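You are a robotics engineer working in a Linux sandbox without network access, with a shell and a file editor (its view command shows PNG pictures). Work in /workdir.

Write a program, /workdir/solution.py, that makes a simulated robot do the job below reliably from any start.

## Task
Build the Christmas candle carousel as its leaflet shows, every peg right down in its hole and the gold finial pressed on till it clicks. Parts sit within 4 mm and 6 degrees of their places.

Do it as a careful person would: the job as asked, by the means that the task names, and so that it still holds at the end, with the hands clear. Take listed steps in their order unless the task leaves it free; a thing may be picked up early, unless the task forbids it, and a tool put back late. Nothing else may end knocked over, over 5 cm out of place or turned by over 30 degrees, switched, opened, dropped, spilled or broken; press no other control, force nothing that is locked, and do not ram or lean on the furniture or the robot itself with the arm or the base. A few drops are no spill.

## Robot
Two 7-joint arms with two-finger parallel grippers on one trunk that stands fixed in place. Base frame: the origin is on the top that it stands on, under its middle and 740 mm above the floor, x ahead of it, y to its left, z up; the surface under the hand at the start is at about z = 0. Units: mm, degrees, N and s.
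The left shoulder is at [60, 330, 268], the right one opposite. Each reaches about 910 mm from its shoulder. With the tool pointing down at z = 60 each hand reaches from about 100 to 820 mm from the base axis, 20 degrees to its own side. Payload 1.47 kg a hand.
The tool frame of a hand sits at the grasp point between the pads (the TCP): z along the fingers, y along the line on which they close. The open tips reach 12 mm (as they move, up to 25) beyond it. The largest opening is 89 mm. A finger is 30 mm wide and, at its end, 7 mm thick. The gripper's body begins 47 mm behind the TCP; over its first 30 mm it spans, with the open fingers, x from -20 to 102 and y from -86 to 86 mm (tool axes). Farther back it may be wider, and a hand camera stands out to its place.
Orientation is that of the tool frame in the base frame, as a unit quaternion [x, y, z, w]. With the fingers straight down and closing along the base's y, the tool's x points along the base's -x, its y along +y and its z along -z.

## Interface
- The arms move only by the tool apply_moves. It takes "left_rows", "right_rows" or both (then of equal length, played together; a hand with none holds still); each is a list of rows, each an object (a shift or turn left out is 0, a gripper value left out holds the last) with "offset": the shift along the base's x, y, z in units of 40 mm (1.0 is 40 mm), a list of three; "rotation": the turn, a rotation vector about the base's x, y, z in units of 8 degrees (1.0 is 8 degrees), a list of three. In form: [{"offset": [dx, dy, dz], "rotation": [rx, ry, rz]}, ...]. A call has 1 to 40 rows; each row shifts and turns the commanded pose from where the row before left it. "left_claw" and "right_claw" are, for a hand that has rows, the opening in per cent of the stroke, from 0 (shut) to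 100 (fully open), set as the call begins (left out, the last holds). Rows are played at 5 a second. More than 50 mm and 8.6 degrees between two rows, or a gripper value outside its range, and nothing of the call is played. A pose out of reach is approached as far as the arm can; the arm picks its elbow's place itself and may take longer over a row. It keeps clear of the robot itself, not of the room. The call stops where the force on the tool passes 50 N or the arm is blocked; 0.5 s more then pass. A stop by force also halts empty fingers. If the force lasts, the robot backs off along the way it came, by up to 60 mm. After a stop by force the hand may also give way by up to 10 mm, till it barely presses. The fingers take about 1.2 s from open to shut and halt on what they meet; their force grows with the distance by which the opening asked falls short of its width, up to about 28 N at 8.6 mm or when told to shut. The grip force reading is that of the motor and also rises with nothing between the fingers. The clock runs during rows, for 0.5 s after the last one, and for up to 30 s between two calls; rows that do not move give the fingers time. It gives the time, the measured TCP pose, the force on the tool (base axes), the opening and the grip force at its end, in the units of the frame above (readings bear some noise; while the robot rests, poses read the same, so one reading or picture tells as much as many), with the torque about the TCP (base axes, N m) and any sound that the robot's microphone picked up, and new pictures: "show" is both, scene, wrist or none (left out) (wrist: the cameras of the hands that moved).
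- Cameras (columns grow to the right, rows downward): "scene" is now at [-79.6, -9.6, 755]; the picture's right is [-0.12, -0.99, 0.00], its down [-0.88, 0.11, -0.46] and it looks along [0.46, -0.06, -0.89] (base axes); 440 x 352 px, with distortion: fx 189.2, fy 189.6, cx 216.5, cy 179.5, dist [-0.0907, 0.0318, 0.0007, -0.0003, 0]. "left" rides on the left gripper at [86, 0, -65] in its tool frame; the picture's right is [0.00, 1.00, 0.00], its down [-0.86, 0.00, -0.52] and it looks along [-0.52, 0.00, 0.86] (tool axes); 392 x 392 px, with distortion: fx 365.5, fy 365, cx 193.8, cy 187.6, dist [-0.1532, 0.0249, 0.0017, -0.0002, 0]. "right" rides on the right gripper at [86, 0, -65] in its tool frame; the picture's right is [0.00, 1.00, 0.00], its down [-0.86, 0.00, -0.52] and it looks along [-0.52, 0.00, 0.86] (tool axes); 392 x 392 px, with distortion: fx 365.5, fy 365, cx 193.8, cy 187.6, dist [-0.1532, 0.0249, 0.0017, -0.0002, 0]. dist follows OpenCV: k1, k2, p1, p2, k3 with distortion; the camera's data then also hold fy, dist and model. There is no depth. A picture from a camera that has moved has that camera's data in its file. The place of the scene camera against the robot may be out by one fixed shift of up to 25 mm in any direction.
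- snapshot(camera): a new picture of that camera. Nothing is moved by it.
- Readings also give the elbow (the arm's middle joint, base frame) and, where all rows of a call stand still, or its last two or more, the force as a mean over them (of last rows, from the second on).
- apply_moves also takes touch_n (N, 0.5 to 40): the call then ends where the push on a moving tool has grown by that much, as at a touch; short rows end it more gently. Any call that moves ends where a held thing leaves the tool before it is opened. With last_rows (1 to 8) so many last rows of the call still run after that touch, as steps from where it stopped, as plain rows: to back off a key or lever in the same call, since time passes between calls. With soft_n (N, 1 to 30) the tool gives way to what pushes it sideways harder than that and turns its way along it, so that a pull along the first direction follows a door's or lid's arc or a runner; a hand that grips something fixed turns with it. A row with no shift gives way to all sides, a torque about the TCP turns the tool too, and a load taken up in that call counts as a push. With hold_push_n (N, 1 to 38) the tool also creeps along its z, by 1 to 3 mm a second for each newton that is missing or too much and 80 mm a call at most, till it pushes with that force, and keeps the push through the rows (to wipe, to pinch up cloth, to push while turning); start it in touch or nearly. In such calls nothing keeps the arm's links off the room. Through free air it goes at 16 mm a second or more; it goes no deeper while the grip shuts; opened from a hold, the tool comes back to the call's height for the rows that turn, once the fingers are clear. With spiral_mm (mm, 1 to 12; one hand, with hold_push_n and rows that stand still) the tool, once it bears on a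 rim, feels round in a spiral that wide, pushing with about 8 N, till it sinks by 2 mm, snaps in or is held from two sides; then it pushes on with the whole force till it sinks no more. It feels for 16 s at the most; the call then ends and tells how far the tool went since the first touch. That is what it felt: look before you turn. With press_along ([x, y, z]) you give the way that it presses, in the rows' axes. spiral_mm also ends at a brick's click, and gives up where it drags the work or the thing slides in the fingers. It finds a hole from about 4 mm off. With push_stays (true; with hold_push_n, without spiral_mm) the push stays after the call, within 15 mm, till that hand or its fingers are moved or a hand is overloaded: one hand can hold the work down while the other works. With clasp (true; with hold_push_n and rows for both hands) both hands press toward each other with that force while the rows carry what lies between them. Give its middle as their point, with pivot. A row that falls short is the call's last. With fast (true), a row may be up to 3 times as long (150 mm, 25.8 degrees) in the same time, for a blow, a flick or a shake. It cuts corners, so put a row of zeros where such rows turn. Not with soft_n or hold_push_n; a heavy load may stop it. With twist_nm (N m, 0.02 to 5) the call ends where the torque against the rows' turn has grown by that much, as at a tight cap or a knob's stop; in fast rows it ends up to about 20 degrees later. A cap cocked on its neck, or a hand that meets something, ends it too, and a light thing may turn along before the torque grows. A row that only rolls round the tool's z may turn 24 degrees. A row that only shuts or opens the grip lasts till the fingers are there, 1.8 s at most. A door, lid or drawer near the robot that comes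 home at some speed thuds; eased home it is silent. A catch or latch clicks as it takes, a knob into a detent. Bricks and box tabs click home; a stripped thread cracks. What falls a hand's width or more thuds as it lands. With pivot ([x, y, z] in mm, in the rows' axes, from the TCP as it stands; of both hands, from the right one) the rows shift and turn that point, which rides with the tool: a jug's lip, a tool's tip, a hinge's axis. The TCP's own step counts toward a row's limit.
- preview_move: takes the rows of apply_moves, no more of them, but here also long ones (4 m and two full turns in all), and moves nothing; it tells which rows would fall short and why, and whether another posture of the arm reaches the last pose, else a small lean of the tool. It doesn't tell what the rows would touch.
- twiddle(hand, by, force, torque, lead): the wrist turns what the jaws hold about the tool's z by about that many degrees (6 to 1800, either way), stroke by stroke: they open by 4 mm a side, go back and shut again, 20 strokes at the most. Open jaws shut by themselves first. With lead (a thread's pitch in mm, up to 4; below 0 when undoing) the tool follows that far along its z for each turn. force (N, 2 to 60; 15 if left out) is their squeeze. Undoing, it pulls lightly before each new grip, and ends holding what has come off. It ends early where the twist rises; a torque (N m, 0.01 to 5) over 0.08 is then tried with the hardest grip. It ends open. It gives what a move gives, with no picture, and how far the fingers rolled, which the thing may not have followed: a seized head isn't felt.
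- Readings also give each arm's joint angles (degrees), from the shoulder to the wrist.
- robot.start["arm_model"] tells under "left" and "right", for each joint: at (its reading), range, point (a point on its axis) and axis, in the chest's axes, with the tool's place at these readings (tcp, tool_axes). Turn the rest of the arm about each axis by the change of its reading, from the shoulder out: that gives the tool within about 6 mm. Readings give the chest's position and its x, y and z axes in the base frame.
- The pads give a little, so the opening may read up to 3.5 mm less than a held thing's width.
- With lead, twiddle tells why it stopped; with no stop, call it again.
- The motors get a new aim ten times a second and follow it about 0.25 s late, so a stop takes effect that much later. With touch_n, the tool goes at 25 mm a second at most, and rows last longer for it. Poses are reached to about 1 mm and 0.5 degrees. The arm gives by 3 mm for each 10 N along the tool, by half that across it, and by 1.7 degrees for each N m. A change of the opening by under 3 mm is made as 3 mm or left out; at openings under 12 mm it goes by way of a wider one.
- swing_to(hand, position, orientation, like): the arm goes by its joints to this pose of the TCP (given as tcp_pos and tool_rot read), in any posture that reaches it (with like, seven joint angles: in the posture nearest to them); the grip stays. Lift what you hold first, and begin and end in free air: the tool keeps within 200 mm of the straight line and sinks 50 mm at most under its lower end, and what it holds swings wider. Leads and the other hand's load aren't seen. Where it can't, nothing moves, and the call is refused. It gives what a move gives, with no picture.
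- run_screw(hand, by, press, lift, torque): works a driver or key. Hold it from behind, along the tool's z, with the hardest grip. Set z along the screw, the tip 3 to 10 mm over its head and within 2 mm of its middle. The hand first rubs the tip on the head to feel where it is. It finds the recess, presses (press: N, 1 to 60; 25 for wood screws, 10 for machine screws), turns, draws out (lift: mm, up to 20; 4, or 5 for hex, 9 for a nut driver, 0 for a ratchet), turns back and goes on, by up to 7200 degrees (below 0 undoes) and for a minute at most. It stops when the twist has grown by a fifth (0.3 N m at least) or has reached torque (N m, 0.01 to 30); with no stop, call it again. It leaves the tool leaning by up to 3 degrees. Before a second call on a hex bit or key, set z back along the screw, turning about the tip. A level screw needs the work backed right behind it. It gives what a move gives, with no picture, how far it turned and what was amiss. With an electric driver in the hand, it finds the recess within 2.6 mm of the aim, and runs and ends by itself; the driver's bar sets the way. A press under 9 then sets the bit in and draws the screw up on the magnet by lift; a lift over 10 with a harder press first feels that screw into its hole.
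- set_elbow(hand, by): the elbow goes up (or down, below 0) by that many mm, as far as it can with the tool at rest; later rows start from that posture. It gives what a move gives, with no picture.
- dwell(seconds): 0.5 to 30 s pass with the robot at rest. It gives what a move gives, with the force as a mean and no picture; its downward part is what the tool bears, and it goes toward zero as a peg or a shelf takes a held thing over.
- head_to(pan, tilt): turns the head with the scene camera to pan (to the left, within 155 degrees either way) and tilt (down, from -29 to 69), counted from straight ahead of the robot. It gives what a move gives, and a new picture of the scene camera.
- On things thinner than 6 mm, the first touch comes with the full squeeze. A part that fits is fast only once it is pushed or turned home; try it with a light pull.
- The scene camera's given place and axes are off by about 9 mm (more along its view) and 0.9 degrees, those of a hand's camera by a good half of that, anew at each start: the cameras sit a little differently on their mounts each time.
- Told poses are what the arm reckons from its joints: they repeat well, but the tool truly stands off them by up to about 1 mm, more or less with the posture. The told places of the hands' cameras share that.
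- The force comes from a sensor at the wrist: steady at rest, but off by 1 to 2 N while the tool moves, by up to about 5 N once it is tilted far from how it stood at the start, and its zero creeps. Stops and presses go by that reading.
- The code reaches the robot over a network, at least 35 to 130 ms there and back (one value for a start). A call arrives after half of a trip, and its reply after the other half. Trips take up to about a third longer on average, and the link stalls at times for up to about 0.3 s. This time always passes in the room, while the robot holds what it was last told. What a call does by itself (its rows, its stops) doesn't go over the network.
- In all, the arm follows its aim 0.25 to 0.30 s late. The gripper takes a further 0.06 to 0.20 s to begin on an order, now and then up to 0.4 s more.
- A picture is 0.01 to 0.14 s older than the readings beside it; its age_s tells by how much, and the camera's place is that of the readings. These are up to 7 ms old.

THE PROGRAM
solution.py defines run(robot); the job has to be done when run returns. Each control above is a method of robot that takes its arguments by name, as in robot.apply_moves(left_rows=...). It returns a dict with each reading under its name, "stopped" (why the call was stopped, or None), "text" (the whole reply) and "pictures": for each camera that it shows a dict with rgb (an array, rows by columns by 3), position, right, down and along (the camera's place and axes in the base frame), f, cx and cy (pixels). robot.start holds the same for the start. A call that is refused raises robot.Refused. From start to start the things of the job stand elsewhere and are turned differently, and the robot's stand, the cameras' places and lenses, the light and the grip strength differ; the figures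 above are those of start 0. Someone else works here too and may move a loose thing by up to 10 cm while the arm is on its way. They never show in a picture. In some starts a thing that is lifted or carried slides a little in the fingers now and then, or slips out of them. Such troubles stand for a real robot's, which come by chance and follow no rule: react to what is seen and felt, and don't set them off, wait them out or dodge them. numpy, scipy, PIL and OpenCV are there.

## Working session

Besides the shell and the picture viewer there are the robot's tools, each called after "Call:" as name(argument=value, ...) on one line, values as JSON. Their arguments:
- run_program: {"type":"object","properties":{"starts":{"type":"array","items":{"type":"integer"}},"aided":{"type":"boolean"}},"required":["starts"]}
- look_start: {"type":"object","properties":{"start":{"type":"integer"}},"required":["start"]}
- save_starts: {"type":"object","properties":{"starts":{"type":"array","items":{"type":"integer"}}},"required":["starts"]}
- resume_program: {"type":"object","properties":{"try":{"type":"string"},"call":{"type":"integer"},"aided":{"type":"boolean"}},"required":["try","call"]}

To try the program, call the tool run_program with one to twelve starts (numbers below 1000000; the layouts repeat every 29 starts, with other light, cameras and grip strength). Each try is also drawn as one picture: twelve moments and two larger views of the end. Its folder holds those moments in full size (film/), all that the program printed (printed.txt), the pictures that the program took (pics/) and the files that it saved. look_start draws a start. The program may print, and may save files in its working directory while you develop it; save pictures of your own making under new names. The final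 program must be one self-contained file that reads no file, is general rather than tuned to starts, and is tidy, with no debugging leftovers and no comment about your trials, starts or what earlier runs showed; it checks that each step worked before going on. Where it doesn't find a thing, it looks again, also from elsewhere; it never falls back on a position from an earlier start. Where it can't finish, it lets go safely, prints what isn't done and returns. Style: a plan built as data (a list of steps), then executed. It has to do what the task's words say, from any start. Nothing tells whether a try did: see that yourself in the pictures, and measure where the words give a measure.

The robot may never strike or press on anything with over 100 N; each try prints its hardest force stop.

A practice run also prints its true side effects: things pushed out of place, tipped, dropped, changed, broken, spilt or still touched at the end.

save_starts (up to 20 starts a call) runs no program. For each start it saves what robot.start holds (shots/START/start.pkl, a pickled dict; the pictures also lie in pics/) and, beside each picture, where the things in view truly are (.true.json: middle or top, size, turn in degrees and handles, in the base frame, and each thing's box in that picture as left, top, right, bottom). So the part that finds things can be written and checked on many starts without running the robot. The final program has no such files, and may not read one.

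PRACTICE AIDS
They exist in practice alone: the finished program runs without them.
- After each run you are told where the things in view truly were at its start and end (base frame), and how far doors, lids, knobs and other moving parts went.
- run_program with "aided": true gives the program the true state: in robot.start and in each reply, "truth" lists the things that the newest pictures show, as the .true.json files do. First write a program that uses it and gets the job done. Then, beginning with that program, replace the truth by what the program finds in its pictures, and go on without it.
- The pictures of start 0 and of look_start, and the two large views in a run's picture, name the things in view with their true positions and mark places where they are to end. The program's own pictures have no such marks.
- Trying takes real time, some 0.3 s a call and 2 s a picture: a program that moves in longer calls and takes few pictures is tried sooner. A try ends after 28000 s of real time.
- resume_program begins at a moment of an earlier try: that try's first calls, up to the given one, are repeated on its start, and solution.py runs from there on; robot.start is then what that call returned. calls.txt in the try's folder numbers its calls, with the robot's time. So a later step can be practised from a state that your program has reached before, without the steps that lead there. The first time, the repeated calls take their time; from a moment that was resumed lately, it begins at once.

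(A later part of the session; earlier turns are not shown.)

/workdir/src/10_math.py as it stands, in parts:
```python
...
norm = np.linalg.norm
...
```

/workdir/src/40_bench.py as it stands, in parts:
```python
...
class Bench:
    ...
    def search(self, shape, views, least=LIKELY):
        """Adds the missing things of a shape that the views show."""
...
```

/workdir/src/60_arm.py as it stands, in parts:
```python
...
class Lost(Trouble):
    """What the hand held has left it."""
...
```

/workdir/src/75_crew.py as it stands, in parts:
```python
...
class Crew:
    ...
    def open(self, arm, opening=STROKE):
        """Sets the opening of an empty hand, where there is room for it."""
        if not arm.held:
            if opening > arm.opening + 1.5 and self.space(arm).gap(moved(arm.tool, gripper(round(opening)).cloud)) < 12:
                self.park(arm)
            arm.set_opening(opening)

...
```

```bash
cd /workdir && cat > dev/slides.py <<'E'
import sys,glob,re,numpy as np
for d in sorted(sum([glob.glob(f'/workdir/runs/{a}_*') for a in sys.argv[1:]],[])):
    out=[]
    try: lines=open(d+'/log.txt').readlines()
    except: continue
    for l in lines:
        m=re.search(r'measure (\D+) \[.*dgrip \[(.*)\]',l)
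        if m:
            v=np.array(m[2].split(),float)
            if np.linalg.norm(v[:3])>2.8 or np.linalg.norm(v[3:])>4: out.append(f"{l.split(']')[0]}] {m[1]} {v.tolist()}")
        if 'Lost(' in l: out.append(l.split(' at ')[0])
    print(d.split('/')[-1],*out,sep='\n   ')
E
python3 dev/slides.py 011 012 013 014; grep -B7 "Lost('the hub" runs/01[34]_*/log.txt | cut -c1-200
```

```text
011_start1
011_start2
011_start3
011_start4
013_start1
   [573 1079s] finial [4.6, 0.1, -6.1, -0.5, -0.2, -0.0]
   [611 1132s] finial [3.7, 0.5, -3.5, -0.3, -0.5, -0.0]
013_start2
013_start3
   [414 787s] spindle [-5.4, -1.2, 0.0, 0.5, -2.3, -0.0]
   [419 800s] spindle [5.2, 1.2, 0.6, -0.3, 2.3, 0.0]
   [442 852s] TROUBLE Lost('the hub slipped out of the left hand')
   [559 1067s] finial [4.3, 0.6, -4.9, -0.5, -0.9, -0.0]
013_start4
   [324 561s] candle [3.1, -0.7, -1.4, 0.0, 1.8, -0.0]
   [510 919s] finial [3.0, -0.3, -2.2, -0.2, 1.3, -0.3]
   [531 946s] finial [-5.6, 0.1, 5.1, -0.1, -1.8, -0.1]
014_start0
   [85 190s] fir tree [1.4, 3.3, -2.9, -1.6, -1.8, -1.6]
   [197 420s] toadstool [-1.1, -3.0, 0.5, -0.1, -0.1, -0.1]
   [433 815s] candle [3.1, 1.4, -1.4, -0.4, 1.9, 0.0]
   [465 875s] candle [-1.6, 1.1, -3.0, -0.0, -4.5, -0.0]
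   [496 930s] TROUBLE Lost('the crown slipped out of the right hand')
   [517 972s] TROUBLE Lost('the crown slipped out of the right hand')
   [598 1135s] TROUBLE Lost('the hub slipped out of the right hand')
014_start1
   [237 456s] pillar [-3.6, -0.0, 0.8, 0.2, -1.5, -0.0]
   [265 507s] pillar [-3.7, -0.2, 1.8, -0.1, -0.7, -0.0]
   [310 583s] candle [1.3, 0.0, 3.1, 0.1, 0.3, -0.0]
   [375 695s] candle [0.3, -0.2, 2.8, -0.3, 1.8, -0.0]
014_start2
   [142 289s] fir tree [-1.9, 0.1, 2.2, 0.1, 0.1, -0.0]
   [300 564s] candle [-2.1, 0.4, 3.5, -0.2, 1.0, -0.1]
   [330 621s] candle [-1.9, -0.2, 3.4, -0.1, 1.8, -0.0]
   [365 682s] candle [-2.2, -0.1, 3.6, 0.1, 1.7, 0.0]
   [389 720s] TROUBLE Lost('the crown slipped out of the right hand')
   [412 767s] TROUBLE Lost('the crown slipped out of the right hand')
   [472 876s] spindle [4.4, 0.7, 0.5, -0.2, 1.2, -0.0]
014_start3
   [407 770s] spindle [3.0, 1.0, 1.2, -0.4, 0.7, 0.0]
014_start4
   [352 614s] candle [2.0, -0.6, -1.9, -0.2, -1.1, -0.1]
   [437 778s] spindle [2.6, -1.0, -0.5, 0.3, 0.9, 0.0]
014_start5
   [513 964s] finial [2.7, -0.1, -3.5, -0.5, 3.8, 0.5]
   [521 978s] finial [-0.5, -0.3, 0.6, 0.3, -4.1, -0.2]
runs/013_start3/log.txt-[436 841s]     refit hub [95] 0.82 d [-1.5 -0.1  0.1 -0.1  0.2 -0.2] -> [251.9 318.9  -0.9  14.1   0.    0.3]
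runs/013_start3/log.txt-[437 843s]    . take/glide l [267.3 322.6  81.1] F [-1.1 -0.2 -0.4] w 76.0  
runs/013_start3/log.txt-[438 845s]    . take/glide l [256.3 320.1  39.7] F [-1.2 -0.4 -0.2] w 76.0 {'touch_n': 4} 
runs/013_start3/log.txt-[439 847s]    . take/glide l [253.4 319.   28.4] F [-1.3 -0.2 -0.4] w 76.0 {'touch_n': 3} 
runs/013_start3/log.txt-[440 849s]    . take/set_opening l [253.5 319.   28.3] F [-1.3 -0.3 -0.2] w 58.0 {'left_claw': 0.0} 
runs/013_start3/log.txt-[441 850s]    . take/glide l [253.3 318.9  47.8] F [-1.1 -0.2 -1.2] w 58.0  
runs/013_start3/log.txt-[442 852s]    . take/glide l [253.4 318.7  97.2] F [-1.  -0.1 -0.6] w 9.5  STOP row 4 (left hand): the held thing left the tool; the commanded pose is now the 
runs/013_start3/log.txt:[442 852s] TROUBLE Lost('the hub slipped out of the left hand') at ['carry_out', 'advance', 'take', 'glide', '<genexpr>', 'play', 'call']
--
runs/014_start0/log.txt-[592 1124s]     refit hub [125] 0.85 d [-2.5  2.9  0.3 -0.1  0.1  0.7] -> [254.7 214.5  -0.5 -11.1   0.2   0.1]
runs/014_start0/log.txt-[593 1126s]    . take/glide r [254.5 214.2  79.7] F [0.1 0.1 0.5] w 76.0  
runs/014_start0/log.txt-[594 1128s]    . take/glide r [254.2 213.9  37.9] F [ 0.2 -0.1  0.8] w 76.0 {'touch_n': 4} 
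runs/014_start0/log.txt-[595 1130s]    . take/glide r [255.  214.   24.7] F [ 0.3 -0.1  0.8] w 76.0 {'touch_n': 3} 
runs/014_start0/log.txt-[596 1132s]    . take/set_opening r [255.  214.1  24.8] F [0.1 0.  0.7] w 57.6 {'right_claw': 0.0} 
runs/014_start0/log.txt-[597 1133s]    . take/glide r [255.2 215.   45. ] F [0.  0.  0.1] w 57.6  
runs/014_start0/log.txt-[598 1135s]    . take/glide r [254.7 214.   94.2] F [-0.2  0.   0.3] w 41.6  STOP row 4 (right hand): the held thing left the tool; the commanded pose is now the
runs/014_start0/log.txt:[598 1135s] TROUBLE Lost('the hub slipped out of the right hand') at ['carry_out', 'advance', 'take', 'glide', '<genexpr>', 'play', 'call']
```

```bash
cd /workdir && grep -H "mount " runs/01[34]_*/log.txt | cut -c1-150; grep -v "   \. " runs/014_start0/log.txt | sed -n 1,135p | cut -c1-170
```

```text
runs/013_start1/log.txt:[17 35s] mount left [-2.7  1.5  6.  -0.4 -0.1  0.1] 0.0757479261675385
runs/013_start1/log.txt:[38 73s] mount right [ 0.9  1.4 -2.   0.1  0.2 -0. ] 0.059824373257512775
runs/013_start2/log.txt:[17 36s] mount left [-4.5 -1.8 -2.5  0.1  0.1  0.4] 0.1269031345308349
runs/013_start2/log.txt:[38 73s] mount right [ -0.1  -2.6 -12.1  -0.6  -0.4  -0.2] 0.043678532206612886
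runs/013_start3/log.txt:[18 38s] mount left [ 1.   0.6  3.  -0.   0.3  0.1] 0.0809876537352352
runs/013_start3/log.txt:[39 74s] mount right [-2.5  2.4  6.8 -0.6  0.   0.2] 0.08298973342867555
runs/013_start4/log.txt:[17 34s] mount left [ 0.1 -0.3 -5.1 -0.2  0.3 -0.3] 0.06897568712412294
runs/013_start4/log.txt:[37 68s] mount right [-2.5  1.6  2.6  0.4  0.6  0.4] 0.12675380412984347
runs/014_start0/log.txt:[11 22s] mount left [ 3.4 -2.4 -1.8 -0.2 -0.1  0.1] 0.040318729638315176
runs/014_start0/log.txt:[33 64s] mount right [ 2.1 -2.1  3.2 -0.2 -0.3 -0.3] 0.10348674461181612
runs/014_start1/log.txt:[17 35s] mount left [-2.5  1.5  6.  -0.4 -0.1  0.1] 0.03544443832029742
runs/014_start1/log.txt:[38 72s] mount right [ 1.   1.6 -1.9  0.1  0.2 -0.1] 0.0734241478419589
runs/014_start2/log.txt:[17 34s] mount left [-3.7 -3.2 -2.8 -0.2  0.   0. ] 0.20919885540381244
runs/014_start2/log.txt:[38 73s] mount right [ -0.5  -2.4 -11.9  -0.6  -0.4   0. ] 0.08943655078444124
runs/014_start3/log.txt:[18 39s] mount left [ 1.5  0.7  3.  -0.   0.2  0.1] 0.06394816140965531
runs/014_start3/log.txt:[39 75s] mount right [-2.6  2.2  6.9 -0.6  0.1  0.1] 0.053537138791921485
runs/014_start4/log.txt:[17 36s] mount left [-0.2 -0.2 -5.1 -0.1  0.3 -0.3] 0.06138607715006117
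runs/014_start4/log.txt:[37 71s] mount right [-1.9  2.   2.7  0.5  0.6  0.2] 0.0955544398460573
runs/014_start5/log.txt:[17 35s] mount left [ 4.4 -4.5  0.4 -0.   0.2  0.1] 0.0863585127685127
runs/014_start5/log.txt:[38 75s] mount right [-3.5 -4.1 -6.5  0.1 -0.4 -0.3] 0.07346646045159844
[8 17s]   look 1 left first_survey/calibrate/overview/view_from
[8 17s]   found base 0.86 [ 312.7 -126.7   -0.6   29.    -0.     0.4]
[11 22s]   look 2 left first_survey/calibrate/view_from
[11 22s]     refit base [1, 2] 0.89 d [-1.3  2.2  0.  -0.  -0.  -0. ] -> [ 311.4 -124.5   -0.6   28.9   -0.     0.4]
[11 22s]     refit base [1, 2] 0.89 d [-0.   0.1  0.  -0.  -0.   0. ] -> [ 311.4 -124.4   -0.6   28.9   -0.     0.3]
[11 22s] mount left [ 3.4 -2.4 -1.8 -0.2 -0.1  0.1] 0.040318729638315176
[13 29s]   look 3 left first_survey/sweep/overview/view_from
[15 32s]   look 4 left first_survey/sweep/overview/view_from
[18 36s]   look 5 left first_survey/sweep/overview/view_from
[20 41s]   look 6 left first_survey/sweep/overview/view_from
[25 51s]   look 7 right first_survey/calibrate/overview/view_from
[27 53s]   look 8 right first_survey/calibrate/view_from
[29 57s]   look 9 right first_survey/calibrate/view_from
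[31 61s]   look 10 right first_survey/calibrate/view_from
[33 64s]   look 11 right first_survey/calibrate/view_from
[33 64s]     refit base [7, 8, 9, 10, 11] 0.91 d [-1.6  2.4  0.1 -0.1  0.   0.8] -> [ 309.7 -122.    -0.4   29.7    0.     0.3]
[33 64s]     refit base [7, 8, 9, 10, 11] 0.91 d [-0.   0.   0.1 -0.1  0.   0. ] -> [ 309.7 -122.    -0.3   29.7    0.1    0.2]
[33 64s] mount right [ 2.1 -2.1  3.2 -0.2 -0.3 -0.3] 0.10348674461181612
[35 68s]   look 12 right first_survey/sweep/overview/view_from
[37 71s]   look 13 right first_survey/sweep/overview/view_from
[39 74s]   look 14 right first_survey/sweep/overview/view_from
[41 77s]   look 15 right first_survey/sweep/overview/view_from
[41 77s]   found stand 0.68 [ 356.2 -292.9    0.8    1.7    0.5    0.3]
[41 77s]   found pillar 0.85 [ 251.4 -271.4    8.7   -0.9    0.1   -0.8]
[41 77s]   found pillar 0.79 [ 390.5 -265.2    8.     1.4    0.4   -0.3]
[41 77s]   found pillar 0.79 [ 321.3 -266.9    8.5    3.5    0.2    0.1]
[41 77s]   found spindle 0.73 [ 458.7 -263.5    6.2    2.3    1.    -0.1]
[41 77s]   found candle 0.71 [ 482.  -314.7    5.7    1.5    0.9    0.3]
[41 77s]   found candle 0.61 [ 432.5 -316.     6.1    1.2    0.7    0.4]
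[41 77s]   found candle 0.58 [ 381.7 -317.7    6.5    2.     1.1    0.3]
[41 77s]   found vane rack 0.49 [397.  161.8  -0.9  -0.6  -0.2   1.3]
[41 77s]   found vane 0.86 [374.5 237.2  26.6  -0.4  -0.5   1.5]
[41 77s]   found vane 0.84 [374.7 183.1  25.7  -0.3  -1.2   1.1]
[41 77s]   found vane 0.63 [374.8  74.9  23.7  -0.3  -3.5   0.9]
[41 77s]   found vane 0.54 [373.3  25.9  22.1   1.5   0.8   0. ]
[41 77s]   found leaflet 0.6 [514.4  75.7  -2.6  -4.5  -1.1  -0.6]
[41 77s]   found turntable 0.61 [185.1  80.2  -0.3  48.3   0.2   0.1]
[41 77s]   found crown 0.78 [ 529.4 -455.4   -0.9   29.5    0.3    0.9]
[41 77s]   found hub 0.72 [257.2 211.6  -0.8 -11.8   0.2   0.2]
[41 77s]   found toadstool 0.78 [146.5 -92.3   0.8   5.8  -0.1   0.1]
[41 77s]   found fir tree 0.81 [ 176.5 -278.2   -1.4   -4.6    0.1   -0.1]
[41 77s]   found fir tree 0.59 [ 576.2 -217.2   -0.4    3.4   -0.    -0.1]
[41 77s]   found finial 0.52 [ 531.1  387.     7.3 -119.3   81.    62.5]
[41 77s]   found vane 0.87 [ 329.2  413.9   15.2 -107.    13.5  -28.1]
[41 77s]   found vane 0.82 [161.6 185.8  19.6 162.5  14.9 -26. ]
[41 77s] === advance turntable real 208 cpu 58
[41 77s] choose turntable [185.1  80.2  -0.3  48.3   0.2   0.1] direct 2.6 s -> ('right', 'cost', 0.5, 'grasp', [0.0, 0.0, 39.9, 45.0, 0.0, 180.0], 'take', [-86.7, -0.1, 
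[45 115s]   look 16 right take/last_look
[45 115s]     refit turntable [16] 0.85 d [-1.6  1.7 -0.3  0.2  0.2  0.6] -> [183.5  81.9  -0.5  48.9   0.2   0.4]
[53 127s]   look 17 right insert
[53 127s]     refit base [17] 0.8 d [ 1.5 -0.2  0.2  0.   0.1 -0.1] -> [ 311.3 -122.2   -0.2   29.5    0.1    0.3]
[53 127s]   measure turntable [17] True 0.8 dgrip [-0.   1.4  0.3 -0.2 -0.4  0.2]
[54 129s]     at [ 0.5 -0.  23.8  0.2 -0.1  0.1]  {'touch_n': 4}
[55 130s]   look 18 right insert
[59 142s]   look 19 left insert/close_view/view_from
[59 142s]     refit base [18, 19] 0.65 d [ 0.1 -0.2  0.1  0.   0.1  0.1] -> [ 311.4 -122.5   -0.1   29.7    0.2    0.3]
[59 142s]   measure turntable [18, 19] True 0.77 dgrip [-0.1 -0.1 -0.4 -0.2  0.3 -0.3]
[60 144s]     at [-0.1 -0.4 15.9 -0.1  0.1 -0.2]  {}
[61 145s]     at [ 0.1 -0.1 13.3 -0.1  0.1  0.3]  {}
[62 147s]     at [-0.2 -0.2  4.7  0.   0.1 -0.1]  {'touch_n': 2.5}
[63 149s]     at [ 0.   0.2  0.1  0.   0.1 -0.1] touch {'touch_n': 3}
[66 154s]   look 20 right insert
[67 155s]   look 21 left insert
[67 155s]     refit base [20, 21] 0.73 d [-0.3  0.2  0.   0.  -0.  -0. ] -> [ 311.  -122.2   -0.    29.7    0.1    0.3]
[67 155s]     refit turntable [20, 21] 0.85 d [-0.1 -0.2 -0.   0.1 -0.1 -0.3] -> [ 311.  -122.5   29.9   29.4   -0.     0.4]
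[67 155s] SEATED turntable [-0.2 -0.1 -0.   0.  -0.2 -0.3] 0.85
[67 155s] === advance fir tree real 274 cpu 66
[67 155s] choose fir tree [ 176.5 -278.2   -1.4   -4.6    0.1   -0.1] direct 5.4 s -> ('right', 'cost', 13.5, 'grasp', [-2.5, 9.4, 45.9, -75.0, -45.0, 180.0], 'take', [10
[75 176s]   look 22 right take/last_look
[75 176s]     refit stand [22] 0.71 d [-0.3 -0.1 -0.2  0.  -0.1 -0.1] -> [ 355.9 -293.     0.6    1.6    0.4    0.4]
[75 176s]     refit fir tree [22] 0.87 d [-1.  -0.4  0.1  0.2 -0.1 -0. ] -> [ 175.5 -278.6   -1.2   -4.6   -0.     0.2]
[85 190s]   look 23 right insert
[85 190s]     refit turntable [23] 0.82 d [-3.3 -0.6  0.1 -0.1  0.1  2.2] -> [ 307.7 -123.1   30.1   31.6    0.1    0.3]
[85 190s]   measure fir tree [23] True 0.88 dgrip [ 1.4  3.3 -2.9 -1.6 -1.8 -1.6]
[87 193s]     at [ 0.4 -0.2 21.8  0.2  0.   0.2]  {'touch_n': 4}
[88 194s]   look 24 right insert
[92 203s]   look 25 left insert/close_view/view_from
[92 203s]     refit turntable [24, 25] 0.52 d [ 0.3 -0.2  0.1 -0.1  0.1  0.2] -> [ 308.1 -123.4   30.1   31.7    0.2    0.3]
[92 203s]   measure fir tree [24, 25] True 0.83 dgrip [ 0.4 -1.5  1.2  2.1  1.8  2.2]
[93 204s]     at [-0.5  1.  14.7  0.4  0.  -0. ]  {}
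[96 208s]     at [ 0.5 -0.1 11.9 -0.2 -0.   0.1]  {}
[97 210s]     at [-0.1 -0.1  2.7  0.1 -0.1  0.1]  {'touch_n': 2.5}
[98 212s]     at [ 0.5 -0.3 -0.4  0.2  0.   0.1] touch {'touch_n': 3}
[101 217s]   look 26 right insert
[102 218s]   look 27 left insert
[102 218s]     refit turntable [26, 27] 0.61 d [-0.   0.6 -0.   0.1  0.   1. ] -> [ 308.1 -122.8   30.1   32.7    0.2    0.3]
[102 218s]     refit fir tree [26, 27] 0.91 d [ 0.   0.2  0.3  0.3 -0.2 -0. ] -> [ 328.1 -153.9   32.2    2.7    0.1    0.5]
[102 218s] SEATED fir tree [ 0.   0.2  0.3  0.3 -0.2 -0. ] 0.91
[102 218s] === advance fir tree real 340 cpu 74
[102 218s] choose fir tree [ 576.2 -217.2   -0.4    3.4   -0.    -0.1] direct 2.0 s -> ('right', 'cost', 0.8, 'grasp', [-0.0, -0.0, 39.4, -105.0, 0.0, 180.0], 'take', [78
[109 232s]   look 28 right take/last_look
[109 232s]     refit fir tree [28] 0.9 d [-0.8 -1.9  0.  -0.1 -0.2  0. ] -> [ 575.4 -219.1   -0.3    3.4   -0.2   -0.2]
[119 247s]   look 29 right insert
[119 247s]     refit turntable [29] 0.87 d [ 0.7  0.3 -0.3 -0.1 -0.4  0.1] -> [ 308.7 -122.5   29.8   32.8   -0.1    0.1]
[119 247s]   measure fir tree [29] True 0.89 dgrip [ 1.4  0.8 -0.7  2.5  0.3 -0. ]
[121 249s]     at [-0.3 -0.  22.5  0.2 -0.   0. ]  {'touch_n': 4}
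[122 250s]   look 30 right insert
[124 257s]   look 31 left insert/close_view/view_from
[124 257s]     refit turntable [30, 31] 0.78 d [ 0.  -0.1  0.4  0.2 -0.4  0.6] -> [ 308.8 -122.6   30.2   33.4   -0.5   -0. ]
[124 257s]   measure fir tree [30, 31] True 0.82 dgrip [-0.6 -0.1 -0.3 -0.  -0.3 -0. ]
[125 258s]     at [ 0.   0.7 15.5 -0.3 -0.2  0. ]  {}
[128 261s]     at [ 0.2 -0.3 11.8 -0.2 -0.1 -0.1]  {}
[129 264s]     at [ 0.1 -0.3  3.   0.2 -0.1 -0.1]  {'touch_n': 2.5}
[130 265s]     at [ 0.6  0.5  0.1  0.3 -0.2 -0.1] touch {'touch_n': 3}
[133 270s]   look 32 right insert
[134 271s]   look 33 left insert
[134 271s]     refit turntable [32, 33] 0.84 d [ 0.2  0.1  0.1 -0.1 -0.1 -0.3] -> [ 309.  -122.5   30.3   33.1   -0.5   -0.1]
[134 271s]     refit fir tree [32, 33] 0.9 d [ 0.5 -0.3  0.1 -0.2  0.3 -0. ] -> [326.2 -89.7  32.7   3.1  -0.3  -0.1]
[134 271s] SEATED fir tree [ 0.5 -0.3  0.1 -0.2  0.3 -0. ] 0.9
[134 271s] === advance toadstool real 395 cpu 79
[134 271s] choose toadstool [146.5 -92.3   0.8   5.8  -0.1   0.1] direct 3.2 s -> ('right', 'cost', 1.9, 'grasp', [1.4, 1.4, 49.6, 45.0, 15.0, 180.0], 'take', [-129.2, -1
[140 286s]   look 34 right take/last_look
[140 286s]     refit toadstool [34] 0.87 d [0.3 0.9 0.  0.1 0.2 0. ] -> [146.8 -91.3   0.8   5.8   0.1   0.2]
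[142 290s] SOUND {'heard': 'thud'} take/glide
[146 297s] TROUBLE Trouble("the fingers didn't shut on it") at ['carry_out', 'advance', 'take']
[146 297s] === advance toadstool real 422 cpu 83
[152 310s]   look 35 left next_part/inspect/close_view/view_from
[156 324s]   look 36 left next_part/inspect/close_view/view_from
[156 324s]     refit toadstool [35, 36] False d [ 0.  0.  0. -0.  0.  0.] -> [146.8 -91.3   0.8   5.8   0.1   0.2]
[156 324s]   forget toadstool [146.8 -91.3   0.8   5.8   0.1   0.2]
[158 333s]   look 37 left next_part/relocate/look_round/view_from
[163 344s]   look 38 left next_part/relocate/look_round/view_from
[163 344s]   found toadstool 0.69 [ 131.9 -130.3    8.2  -62.7   70.    19.3]
[163 344s] TROUBLE Trouble("it wasn't where it had been") at ['carry_out', 'advance', 'next_part']
[163 344s] === advance toadstool real 470 cpu 96
[168 359s]   look 39 left next_part/inspect/close_view/view_from
[173 373s]   look 40 left next_part/inspect/close_view/view_from
[173 373s]     refit toadstool [39, 40] 0.76 d [ 1.4 -1.5 -1.   1.8 -0.1 -0.8] -> [ 133.2 -131.8    7.2  -61.    71.5   22. ]
[173 373s] choose toadstool [ 133.2 -131.8    7.2  -61.    71.5   22. ] direct 4.9 s -> ('right', 'cost', 10.4, 'grasp', [-15.4, 4.1, 44.4, 165.0, 55.0, 180.0], 'take', [
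[180 392s]   look 41 right take/last_look
[180 392s]     refit toadstool [41] 0.91 d [ 1.6  0.9 -0.3  0.9  0.4  0.8] -> [ 134.8 -130.9    6.9  -59.7   72.5   22.5]
[180 392s]     refit toadstool [41, 39, 40] 0.82 d [ 0.1 -0.1 -0.1 -0.4 -0.2 -0.4] -> [ 134.9 -130.9    6.7  -60.3   72.1   22.3]
[187 401s] REFUSED swing_to it found no way there; nothing moved
[193 410s]   look 42 right insert
[193 410s]     refit turntable [42] 0.78 d [ 1.2  1.3 -0.8 -0.4  0.4  0.6] -> [ 310.2 -121.2   29.5   33.7   -0.    -0.2]
```

```bash
cd /workdir && grep -E "^\[(1|2|3|4|5|6|7|8|9|10|11|14[0-6]) " runs/014_start0/log.txt | cut -c1-200; grep -E "^\[4[2-7][0-9] " runs/014_start0/log.txt | grep -v "   \. " | cut -c1-200 | head -70;  grep -E "TROUBLE" runs/014_start0/log.txt | head -4
```

```text
[1 1s]    . rise/glide l [377.2 104.4 420.2] F [ 0.1 -0.2 -0.6] w 88.8  
[2 2s]    . rise/glide r [ 379.  -229.1  420.6] F [ 0.  -0.2 -0.3] w 88.8  
[3 5s]    . rise/park/travel/swing r [ 311.8 -370.8  474. ] F [-0.4 -0.3 -0.2] w 88.8  
[4 8s]    . rise/park/travel/swing r [ 260.2 -412.8  485.6] F [ 0.1  0.  -0.2] w 88.8  
[5 10s]    . rise/park/travel/swing r [ 260.  -490.8  439.7] F [-0.1  0.2  0. ] w 88.8  
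[6 12s]    . rise/park/travel/swing l [259.8 490.6 439.9] F [ 0.2 -0.3  0.4] w 88.8  
[7 15s]    . first_survey/calibrate/overview/view_from/travel/swing l [334.8   1.2 429.8] F [0.  0.  0.4] w 88.8  
[8 17s]    . first_survey/calibrate/overview/view_from/look l [333.8   0.2 429.7] F [-0.4 -0.7  0.1] w 88.8 {'show': 'wrist'} 
[8 17s]   look 1 left first_survey/calibrate/overview/view_from
[8 17s]   found base 0.86 [ 312.7 -126.7   -0.6   29.    -0.     0.4]
[9 20s]    . first_survey/calibrate/view_from/travel/swing l [ 385.2 -257.2  259. ] F [-0.1 -0.6  0.3] w 88.8  
[10 22s]    . first_survey/calibrate/view_from/travel/glide l [ 312.7 -126.8  260.3] F [ 0.6  0.3 -0.2] w 88.8  
[11 22s]    . first_survey/calibrate/view_from/look l [ 312.4 -127.2  260.5] F [-0.2  0.  -0.1] w 88.8 {'show': 'wrist'} 
[11 22s]   look 2 left first_survey/calibrate/view_from
[11 22s]     refit base [1, 2] 0.89 d [-1.3  2.2  0.  -0.  -0.  -0. ] -> [ 311.4 -124.5   -0.6   28.9   -0.     0.4]
[11 22s]     refit base [1, 2] 0.89 d [-0.   0.1  0.  -0.  -0.   0. ] -> [ 311.4 -124.4   -0.6   28.9   -0.     0.3]
[11 22s] mount left [ 3.4 -2.4 -1.8 -0.2 -0.1  0.1] 0.040318729638315176
[140 286s]    . take/last_look/look r [158.5 -78.5 113.3] F [-0.1  0.1  0. ] w 47.6 {'show': 'wrist'} 
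[140 286s]   look 34 right take/last_look
[140 286s]     refit toadstool [34] 0.87 d [0.3 0.9 0.  0.1 0.2 0. ] -> [146.8 -91.3   0.8   5.8   0.1   0.2]
[141 287s]    . take/glide r [157. -79. 103.] F [-0.5  0.   0.3] w 47.6  
[142 290s]    . take/glide r [149.9 -88.   61.6] F [-0.3  0.2  0.2] w 47.6 {'touch_n': 4} 
[142 290s] SOUND {'heard': 'thud'} take/glide
[143 291s]    . take/glide r [148.1 -89.5  50.9] F [-0.4 -0.1 -0.2] w 47.6 {'touch_n': 3} 
[144 293s]    . take/set_opening r [148.1 -89.6  50.6] F [-0.5 -0.1  0.3] w 0.0 {'right_claw': 0.0} 
[145 295s]    . take/set_opening r [148.1 -89.6  50.5] F [-0.3  0.1  0.3] w 47.2 {'right_claw': 53.48314606741573} 
[146 297s]    . take/glide r [159.  -76.8 114. ] F [-0.5  0.3  0. ] w 47.2  
[146 297s] TROUBLE Trouble("the fingers didn't shut on it") at ['carry_out', 'advance', 'take']
[146 297s] === advance toadstool real 422 cpu 83
[424 801s]   look 93 right take/last_look
[424 801s]     refit stand [93] 0.79 d [-0.7 -1.   0.1  0.   0.  -0.1] -> [ 356.2 -294.4    0.5    1.6    0.3    0.4]
[424 801s]     refit candle [93] 0.96 d [ 0.  -0.5 -0.   0.3 -0.1 -0. ] -> [ 381.8 -319.7    6.3    1.9    0.9    0.6]
[433 815s]   look 94 right insert
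[433 815s]     refit base [94] 0.86 d [ 0.1 -0.7  0.   0.   0.   0.2] -> [ 310.2 -122.1    0.2   30.    -0.    -0.2]
[433 815s]   measure candle [94] True 0.84 dgrip [ 3.1  1.4 -1.4 -0.4  1.9  0. ]
[434 817s]     at [ 0.3 -0.  27.1 -0.2 -0.1 -0.2]  {'touch_n': 4}
[435 818s]   look 95 right insert
[439 830s]   look 96 left insert/close_view/view_from
[439 830s]     refit base [95, 96] 0.74 d [ 0.3 -0.4  0.1  0.   0.  -0. ] -> [ 310.5 -122.5    0.3   29.9   -0.    -0.2]
[439 830s]   measure candle [95, 96] True 0.8 dgrip [-1.7 -0.   2.1 -0.1 -1.3 -0.1]
[440 831s]     at [ 0.3  0.5 20.3 -0.2 -0.   0.3]  {}
[443 834s]     at [-0.   0.5 18.   0.4 -0.1 -0.1]  {}
[444 837s]     at [-0.2 -0.3  7.3 -0.2 -0.  -0.1]  {'touch_n': 2.5}
[445 839s]     at [ 0.1 -0.  -0.8 -0.2 -0.  -0. ] touch {'touch_n': 3}
[448 844s]   look 97 right insert
[449 845s]   look 98 left insert
[449 845s]     refit base [97, 98] 0.66 d [-0.4  0.2  0.1  0.1  0.  -0.1] -> [ 310.  -122.3    0.4   29.9   -0.    -0.2]
[449 845s]     refit candle [97, 98] 0.86 d [-0.1  0.3  0.3  0.7  0.7 -0. ] -> [ 223.9 -121.8   11.7   -0.1    0.6    0.6]
[449 845s] SEATED candle [-0.1  0.3  0.3  0.7  0.7  0. ] 0.86
[449 845s] === advance candle real 1011 cpu 154
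[449 845s] choose candle [ 354.8 -198.4    6.4   29.7    0.4   -0.8] direct 3.5 s -> ('right', 'cost', 1.2, 'grasp', [-0.0, -0.0, 65.9, -105.0, 0.0, 180.0], 'take', [104.7, 0.9, 0.2], 'leave', [352.8,
[457 863s]   look 99 right take/last_look
[457 863s]     refit stand [99] 0.98 d [ 0.  -0.5 -0.  -0.   0.  -0.1] -> [ 356.2 -295.     0.5    1.5    0.3    0.4]
[457 863s]     refit candle [99] 0.82 d [-3.3  0.5  0.1  0.1 -0.3  0. ] -> [ 351.5 -197.9    6.5   29.7    0.1   -0.9]
[465 875s]   look 100 right insert
[465 875s]     refit base [100] 0.71 d [-0.9 -0.8 -0.   0.  -0.  -0.4] -> [ 309.1 -123.1    0.4   29.5   -0.1   -0.1]
[465 875s]   measure candle [100] True 0.78 dgrip [-1.6  1.1 -3.  -0.  -4.5 -0. ]
[467 878s]     at [-1.   0.6 26.8  0.4  0.  -0.2]  {'touch_n': 4}
[468 878s]   look 101 right insert
[471 888s]   look 102 left insert/close_view/view_from
[471 888s]     refit base [101, 102] 0.68 d [-0.2 -0.4  0.1 -0.1  0.  -0.1] -> [ 308.9 -123.5    0.5   29.4    0.    -0.2]
[471 888s]   measure candle [101, 102] True 0.73 dgrip [ 1.6  0.  -1.6  0.8  3.8  0.1]
[472 889s]     at [ 0.7 -0.  20.7 -0.4 -0.2 -0. ]  {}
[475 892s]     at [ 0.4  0.3 17.9  0.1  0.3 -0. ]  {}
[476 895s]     at [-0.1  0.2  7.5  0.  -0.4 -0. ]  {'touch_n': 2.5}
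[477 897s]     at [-0.2  0.4 -0.9  0.2 -0.2 -0. ] touch {'touch_n': 3}
[146 297s] TROUBLE Trouble("the fingers didn't shut on it") at ['carry_out', 'advance', 'take']
[163 344s] TROUBLE Trouble("it wasn't where it had been") at ['carry_out', 'advance', 'next_part']
[416 782s] TROUBLE Trouble("it doesn't sit right") at ['carry_out', 'advance', 'insert', 'check_seated']
[496 930s] TROUBLE Lost('the crown slipped out of the right hand') at ['carry_out', 'advance', 'insert', 'go', 'travel', 'glide', '<genexpr>', 'play', 'call']
```

```bash
cd /workdir && awk '/advance spindle/{f=1} /advance finial/{f=0} f' runs/014_start3/log.txt | grep -v "   \. \|  look " | cut -c1-170 | head -120
```

```text
[392 742s] === advance spindle real 930 cpu 142
[392 742s] choose spindle [ 474.1 -199.9    7.     2.6    0.    -0.1] direct 1.1 s -> ('right', 'cost', 0.0, 'grasp', [0.0, -0.0, 153.9, -0.0, 0.0, 180.0], 'take', [-177.
[399 756s]     refit stand [85] 0.68 d [-1.7 -0.  -0.1  0.  -0.  -0. ] -> [ 369.2 -231.     0.7    2.6   -0.     0.6]
[399 756s]     refit spindle [85] 0.76 d [ 0.9 -0.6 -0.   0.   0.9 -0. ] -> [ 473.2 -200.5    7.     2.6    0.9   -0. ]
[407 770s]     refit crown [86] 0.8 d [-0.1  0.6 -0.2 -0.1 -0.1 -0. ] -> [316.3 -42.4 141.2  31.5  -0.3   0.1]
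[407 770s]   measure spindle [86] True 0.87 dgrip [ 3.   1.   1.2 -0.4  0.7  0. ]
[409 773s]     at [ -0.3  -0.7 132.7  -0.   -0.1   0.4]  {'touch_n': 4}
[414 785s]     refit crown [87, 88] 0.81 d [-0.1 -0.6  0.2 -0.1  0.2 -0.1] -> [316.3 -43.  141.4  31.5  -0.    0.1]
[414 785s]   measure spindle [87, 88] True 0.89 dgrip [-0.2  0.2  0.4  0.1  0.3 -0. ]
[415 787s]     at [ -1.   -0.4 125.4   0.1   0.3   0. ]  {}
[416 788s]     at [  0.   -0.1 123.5   0.1   0.3   0. ]  {}
[417 790s]     at [ -0.8   0.  114.2   0.1  -0.2   0. ]  {'touch_n': 2.5}
[419 804s]     at [ 0.1  0.1 -0.3  0.1 -0.2  0. ] touch {'touch_n': 3}
[423 809s]     refit crown [89, 90] 0.82 d [ 0.1  0.2  0.  -0.  -0.  -0. ] -> [316.3 -42.8 141.4  31.4  -0.    0. ]
[423 809s]     refit spindle [89, 90] 0.91 d [-0.3 -0.3  0.4 -0.1  0.3  0. ] -> [316.1 -42.9  46.8   1.4   0.3  -0. ]
[423 809s] SEATED spindle [-0.3 -0.2  0.4 -0.1  0.3 -0. ] 0.91
[423 809s] === advance hub real 996 cpu 150
[423 809s] choose hub [253.3 318.8  -1.6  14.4  -0.1   0.4] direct 6.8 s -> ('left', 'cost', 3.6, 'grasp', [1.1, -0.0, 29.0, -0.0, 15.0, 180.0], 'take', [-165.5, -14.9, -
[430 828s]     refit hub [91] 0.81 d [-1.6 -0.1  0.3 -0.2  0.2 -0.3] -> [251.8 318.7  -1.3  14.1   0.1   0.3]
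[439 844s]     refit crown [92] 0.85 d [-0.  -0.5 -0.4  0.  -0.1  0. ] -> [316.3 -43.3 141.   31.5  -0.2  -0. ]
[439 844s]     refit spindle [92] 0.89 d [ 0.2  0.2  0.  -0.   0.   0. ] -> [316.5 -43.2  46.4  31.5   0.2   0. ]
[439 844s]   measure hub [92] True 0.72 dgrip [ 0.8 -0.  -1.2  0.2  0.3  0.3]
[440 846s]     at [-0.5  0.7 45.3  0.2 -0.3  0.1]  {'touch_n': 4}
[446 858s]     refit crown [93, 94] 0.82 d [-0.3  0.3  0.2  0.1 -0.   0.1] -> [316.  -43.  141.2  31.5  -0.2   0.1]
[446 858s]     refit spindle [93, 94] 0.75 d [ 2.1  1.   0.2 -0.4  0.4  0. ] -> [318.3 -41.8  46.8  31.5   0.7   0. ]
[446 858s]   measure hub [93, 94] True 0.73 dgrip [ 0.1 -0.4 -0.6 -0.5  0.2 -0.2]
[447 860s]     at [ 0.9  0.4 38.9 -0.1  0.  -0.2]  {}
[449 862s]     at [ 0.5 -0.1 36.7  0.1  0.1 -0.2]  {}
[450 863s]     at [ 0.1  0.3 33.8 -0.1 -0.2 -0. ] touch {'touch_n': 2.5}
[451 864s]     at [-0.4  0.5 38.4 -0.1 -0.2 -0. ]  {}
[453 866s]     refit crown [95, 96] 0.8 d [ 0.2 -0.  -0.2  0.1 -0.1 -0. ] -> [316.2 -43.1 141.1  31.5  -0.4   0.1]
[453 866s]     refit spindle [95, 96] 0.73 d [ 0.8  0.2  0.1 -0.2  0.1  0. ] -> [319.5 -41.5  46.7  31.5   0.7  -0. ]
[453 866s]   measure hub [95, 96] True 0.74 dgrip [ 0.5  0.3  0.1 -0.2  0.1 -0.2]
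[454 868s]     at [ 1.2 -0.2 39.5 -0.1  0.2  0.3]  {}
[456 870s]     at [ 0.5  0.1 36.2 -0.1 -0.3 -0.3]  {}
[457 871s]     at [ 0.6 -0.1 33.5  0.1 -0.2 -0.1] touch {'touch_n': 2.5}
[458 872s]     at [ 0.5  0.9 39.3 -0.1 -0.2 -0.1]  {}
[460 874s]     refit crown [97, 98] 0.81 d [ 0.1  0.2 -0.1 -0.  -0.   0. ] -> [316.2 -42.9 141.   31.5  -0.4   0. ]
[460 874s]     refit spindle [97, 98] 0.74 d [ 0.1 -0.  -0.  -0.   0.   0. ] -> [319.7 -41.4  46.6  31.5   0.7  -0.1]
[460 874s]   measure hub [97, 98] True 0.74 dgrip [-0.1 -0.2  0.1  0.2  0.   0.1]
[461 876s]     at [ 0.2 -0.1 39.   0.1  0.4  0.3]  {}
[462 876s]     at [ 0.6  0.4 36.6  0.1 -0.1 -0.2]  {}
[463 878s]     at [ 1.1  0.1 33.4  0.1 -0.1 -0.2] touch {'touch_n': 2.5}
[464 880s]     at [ 0.1 -0.1 39.7  0.2 -0.2 -0.2]  {}
[466 881s]     refit crown [99, 100] 0.82 d [ 0.   0.1 -0.  -0.   0.   0. ] -> [316.3 -42.8 141.   31.5  -0.4   0. ]
[466 881s]     refit spindle [99, 100] 0.73 d [-0.3 -0.3  0.1  0.1 -0.1  0. ] -> [319.4 -41.6  46.6  31.5   0.7  -0.1]
[466 881s]   measure hub [99, 100] True 0.73 dgrip [ 0.2  0.   0.2 -0.1 -0.1 -0. ]
[467 882s]     at [ 0.6  0.4 38.9  0.   0.1  0.3]  {}
[469 885s]     at [ 0.8  1.2 36.2  0.1  0.1 -0.2]  {}
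[470 887s]     at [ 1.6  0.7 33.3 -0.1 -0.1 -0.1] touch {'touch_n': 2.5}
[471 888s]     at [ 1.3  1.  38.6 -0.1 -0.1 -0.1]  {}
[473 889s]     refit crown [101, 102] 0.79 d [ 0.1 -0.3 -0.   0.  -0.  -0. ] -> [316.4 -43.1 141.   31.5  -0.4   0.1]
[473 889s]     refit spindle [101, 102] 0.72 d [ 0.4  0.1  0.2 -0.1  0.1 -0. ] -> [319.9 -41.8  46.8  31.5   0.7  -0.1]
[473 889s]   measure hub [101, 102] True 0.72 dgrip [ 0.1  0.3 -0.3  0.1  0.1  0. ]
[474 891s]     at [ 0.3  0.9 39.2 -0.  -0.2  0.3]  {}
[476 893s]     at [-0.2  0.1 35.9  0.1 -0.  -0.2]  {}
[477 895s]     at [ 0.6 -0.8 33.5  0.  -0.2 -0.2] touch {'touch_n': 2.5}
[478 896s]     at [-0.7 -0.4 39.   0.  -0.2 -0.2]  {}
[480 898s]     refit crown [103, 104] 0.82 d [-0.1  0.2  0.  -0.   0.  -0. ] -> [316.3 -42.9 141.   31.5  -0.4   0. ]
[480 898s]     refit spindle [103, 104] 0.75 d [-0.4 -0.2 -0.   0.  -0.1  0. ] -> [319.4 -41.8  46.8  31.5   0.7  -0.1]
[480 898s]   measure hub [103, 104] True 0.74 dgrip [-0.5 -0.2  0.1 -0.  -0.1 -0.1]
[481 899s]     at [ 0.6  0.5 38.8 -0.2  0.5 -0.1]  {}
[482 900s]     at [ 0.9 -0.2 36.1 -0.  -0.1 -0.1]  {}
[483 902s]     at [ 1.2 -0.6 33.3 -0.  -0.1 -0.1] touch {'touch_n': 2.5}
[484 903s]     at [ 0.6  0.4 39.3 -0.  -0.1 -0.1]  {}
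[486 905s]     refit crown [105, 106] 0.79 d [ 0.3 -0.1 -0.2  0.  -0.1  0. ] -> [316.6 -43.  140.8  31.5  -0.4   0. ]
[486 905s]     refit spindle [105, 106] 0.71 d [ 0.4  0.3  0.2  0.   0.1 -0. ] -> [320.1 -41.5  46.7  31.5   0.7  -0.1]
[486 905s]   measure hub [105, 106] True 0.72 dgrip [ 0.7  0.1  0.  -0.1  0.1 -0.2]
[487 906s]     at [ 0.5 -0.6 38.6 -0.  -0.2  0.1]  {}
[488 907s]     at [ 0.3  1.3 36.4 -0.1  0.4  0.1]  {}
[489 909s]     at [ 0.5  0.8 33.1 -0.1  0.4  0.1] touch {'touch_n': 2.5}
[490 910s]     at [ 0.7  1.2 39.  -0.  -0.2  0.1]  {}
[492 912s]     refit crown [107, 108] 0.82 d [-0.4  0.3  0.3 -0.   0.1  0. ] -> [316.1 -42.7 141.1  31.5  -0.4   0.1]
[492 912s]     refit spindle [107, 108] 0.75 d [-0.6 -0.3  0.1  0.1 -0.1  0. ] -> [319.  -41.6  47.2  31.5   0.6  -0.1]
[492 912s]   measure hub [107, 108] True 0.74 dgrip [-0.7 -0.4  0.   0.1 -0.2  0.1]
[493 913s]     at [ 0.1  0.2 38.3 -0.1  0.  -0. ]  {}
[496 916s]     at [ 0.1 -0.9 36.3 -0.1  0.1  0. ]  {}
[497 918s]     at [ 0.3 -0.5 33.1 -0.1  0.  -0. ] touch {'touch_n': 2.5}
[498 919s]     at [ 0.3 -0.4 38.9 -0.1  0.  -0. ]  {}
[500 921s] TROUBLE Trouble("it won't go in") at ['carry_out', 'advance', 'insert']
[501 923s] === advance hub real 1126 cpu 165
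[501 923s] choose hub [320.  -41.  260.   31.5   0.6   0.2] direct 0.1 s -> ('left', 'cost', 0.6, 'grasp', [-0.3, -0.7, 27.9, -0.2, 15.4, -179.7], 'take', [-148.7, -16.0,
[507 934s]     refit crown [111] 0.86 d [ 0.2 -0.7  0.  -0.1  0.1 -0.2] -> [316.4 -43.4 141.1  31.3  -0.2   0.1]
[507 934s]     refit spindle [111] 0.82 d [-1.8 -0.6  0.2  0.1 -0.8  0. ] -> [317.3 -42.9  47.4  31.3   0.   -0.4]
[507 934s]   measure hub [111] True 0.77 dgrip [-0.3  0.4  0.4  0.2 -0.2  0.3]
[509 937s]     at [ 0.4  0.8 46.3  0.3 -0.1  0.2]  {'touch_n': 4}
[512 945s]     refit crown [112, 113] 0.83 d [-0.2 -0.1 -0.  -0.3 -0.1  0.2] -> [316.2 -43.5 141.1  31.6  -0.1  -0.2]
[512 945s]     refit spindle [112, 113] 0.81 d [-0.1  0.2  0.2 -0.   0.  -0. ] -> [317.1 -43.3  47.6  31.6   0.2  -0.6]
[512 945s]   measure hub [112, 113] True 0.75 dgrip [-0.3 -0.2  0.1  0.1 -0.  -0.2]
[513 947s]     at [ 0.2  0.3 38.7 -0.1  0.1  0. ]  {}
[516 950s]     at [ 0.4  0.  36.9 -0.  -0.   0. ]  {}
[517 952s]     at [ 0.5  0.7 32.4 -0.1  0.1  0.2] touch {'touch_n': 2.5}
[518 953s]     at [-0.1  0.7 39.1 -0.  -0.   0. ]  {}
[520 955s]     refit crown [114, 115] 0.83 d [-0.1 -0.1 -0.  -0.1  0.  -0. ] -> [316.1 -43.5 141.   31.6  -0.1  -0.3]
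[520 955s]     refit spindle [114, 115] 0.78 d [-0.1  0.3  0.2 -0.1  0.  -0. ] -> [316.9 -43.3  47.8  31.6   0.3  -0.7]
[520 955s]   measure hub [114, 115] True 0.74 dgrip [-0.1  0.  -0.   0.   0.1 -0.1]
[521 956s]     at [-0.1  0.2 38.7  0.1 -0.  -0.4]  {}
[524 959s]     at [-0.4  0.1 36.2 -0.2  0.1  0.2]  {}
[525 962s]     at [ 0.2  0.6 32.1  0.  -0.   0.2] touch {'touch_n': 2.5}
[526 962s]     at [-0.2  0.6 39.2 -0.1 -0.1  0.2]  {}
[528 964s]     refit crown [116, 117] 0.83 d [ 0.1  0.   0.  -0.  -0.  -0. ] -> [316.3 -43.5 141.1  31.6  -0.1  -0.3]
[528 964s]     refit spindle [116, 117] 0.79 d [ 0.   0.2  0.2 -0.   0.  -0. ] -> [317.1 -43.2  48.1  31.6   0.3  -0.8]
[528 964s]   measure hub [116, 117] True 0.75 dgrip [ 0.1  0.1 -0.1  0.   0.1  0.1]
[529 966s]     at [-0.3  0.5 38.6  0.2 -0.1 -0.4]  {}
[531 968s]     at [-0.1  0.7 36.3  0.1  0.1  0.1]  {}
[532 970s]     at [ 0.4  0.3 32.   0.  -0.2 -0. ] touch {'touch_n': 2.5}
[533 971s]     at [ 0.2  0.7 38.7  0.  -0.2 -0. ]  {}
[535 973s]     refit crown [118, 119] 0.83 d [-0.2  0.  -0.1  0.   0.  -0.1] -> [316.1 -43.5 141.   31.5  -0.1  -0.3]
[535 973s]     refit spindle [118, 119] 0.78 d [-0.1  0.1  0.1 -0.  -0.   0. ] -> [316.8 -42.9  48.1  31.5   0.3  -0.8]
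[535 973s]   measure hub [118, 119] True 0.75 dgrip [-0.1 -0.2  0.2 -0.1 -0.1 -0.1]
[536 974s]     at [-0.7  0.2 39.3 -0.1  0.3 -0.3]  {}
[537 975s]     at [ 0.3  1.1 36.9 -0.2 -0.2  0.1]  {}
[538 978s]     at [ 1.3  0.6 31.8 -0.2 -0.2  0.1] touch {'touch_n': 2.5}
[539 979s]     at [ 0.6  1.1 39.4 -0.2 -0.2  0.1]  {}
[541 980s]     refit crown [120, 121] 0.83 d [ 0.1 -0.1  0.2 -0.  -0.   0.1] -> [316.2 -43.6 141.1  31.6  -0.1  -0.3]
[541 980s]     refit spindle [120, 121] 0.79 d [ 0.1  0.   0.2  0.   0.  -0. ] -> [317.1 -43.1  48.4  31.6   0.3  -0.8]
[541 980s]   measure hub [120, 121] True 0.74 dgrip [-0.1  0.1 -0.1 -0.1  0.1 -0.1]
[542 982s]     at [ 0.2  1.3 39.   0.5  0.3 -0.1]  {}
[545 985s]     at [-1.1  0.2 36.4 -0.   0.3  0.3]  {}
[546 987s]     at [-0.6 -0.1 31.6 -0.1 -0.2 -0.3] touch {'touch_n': 2.5}
```

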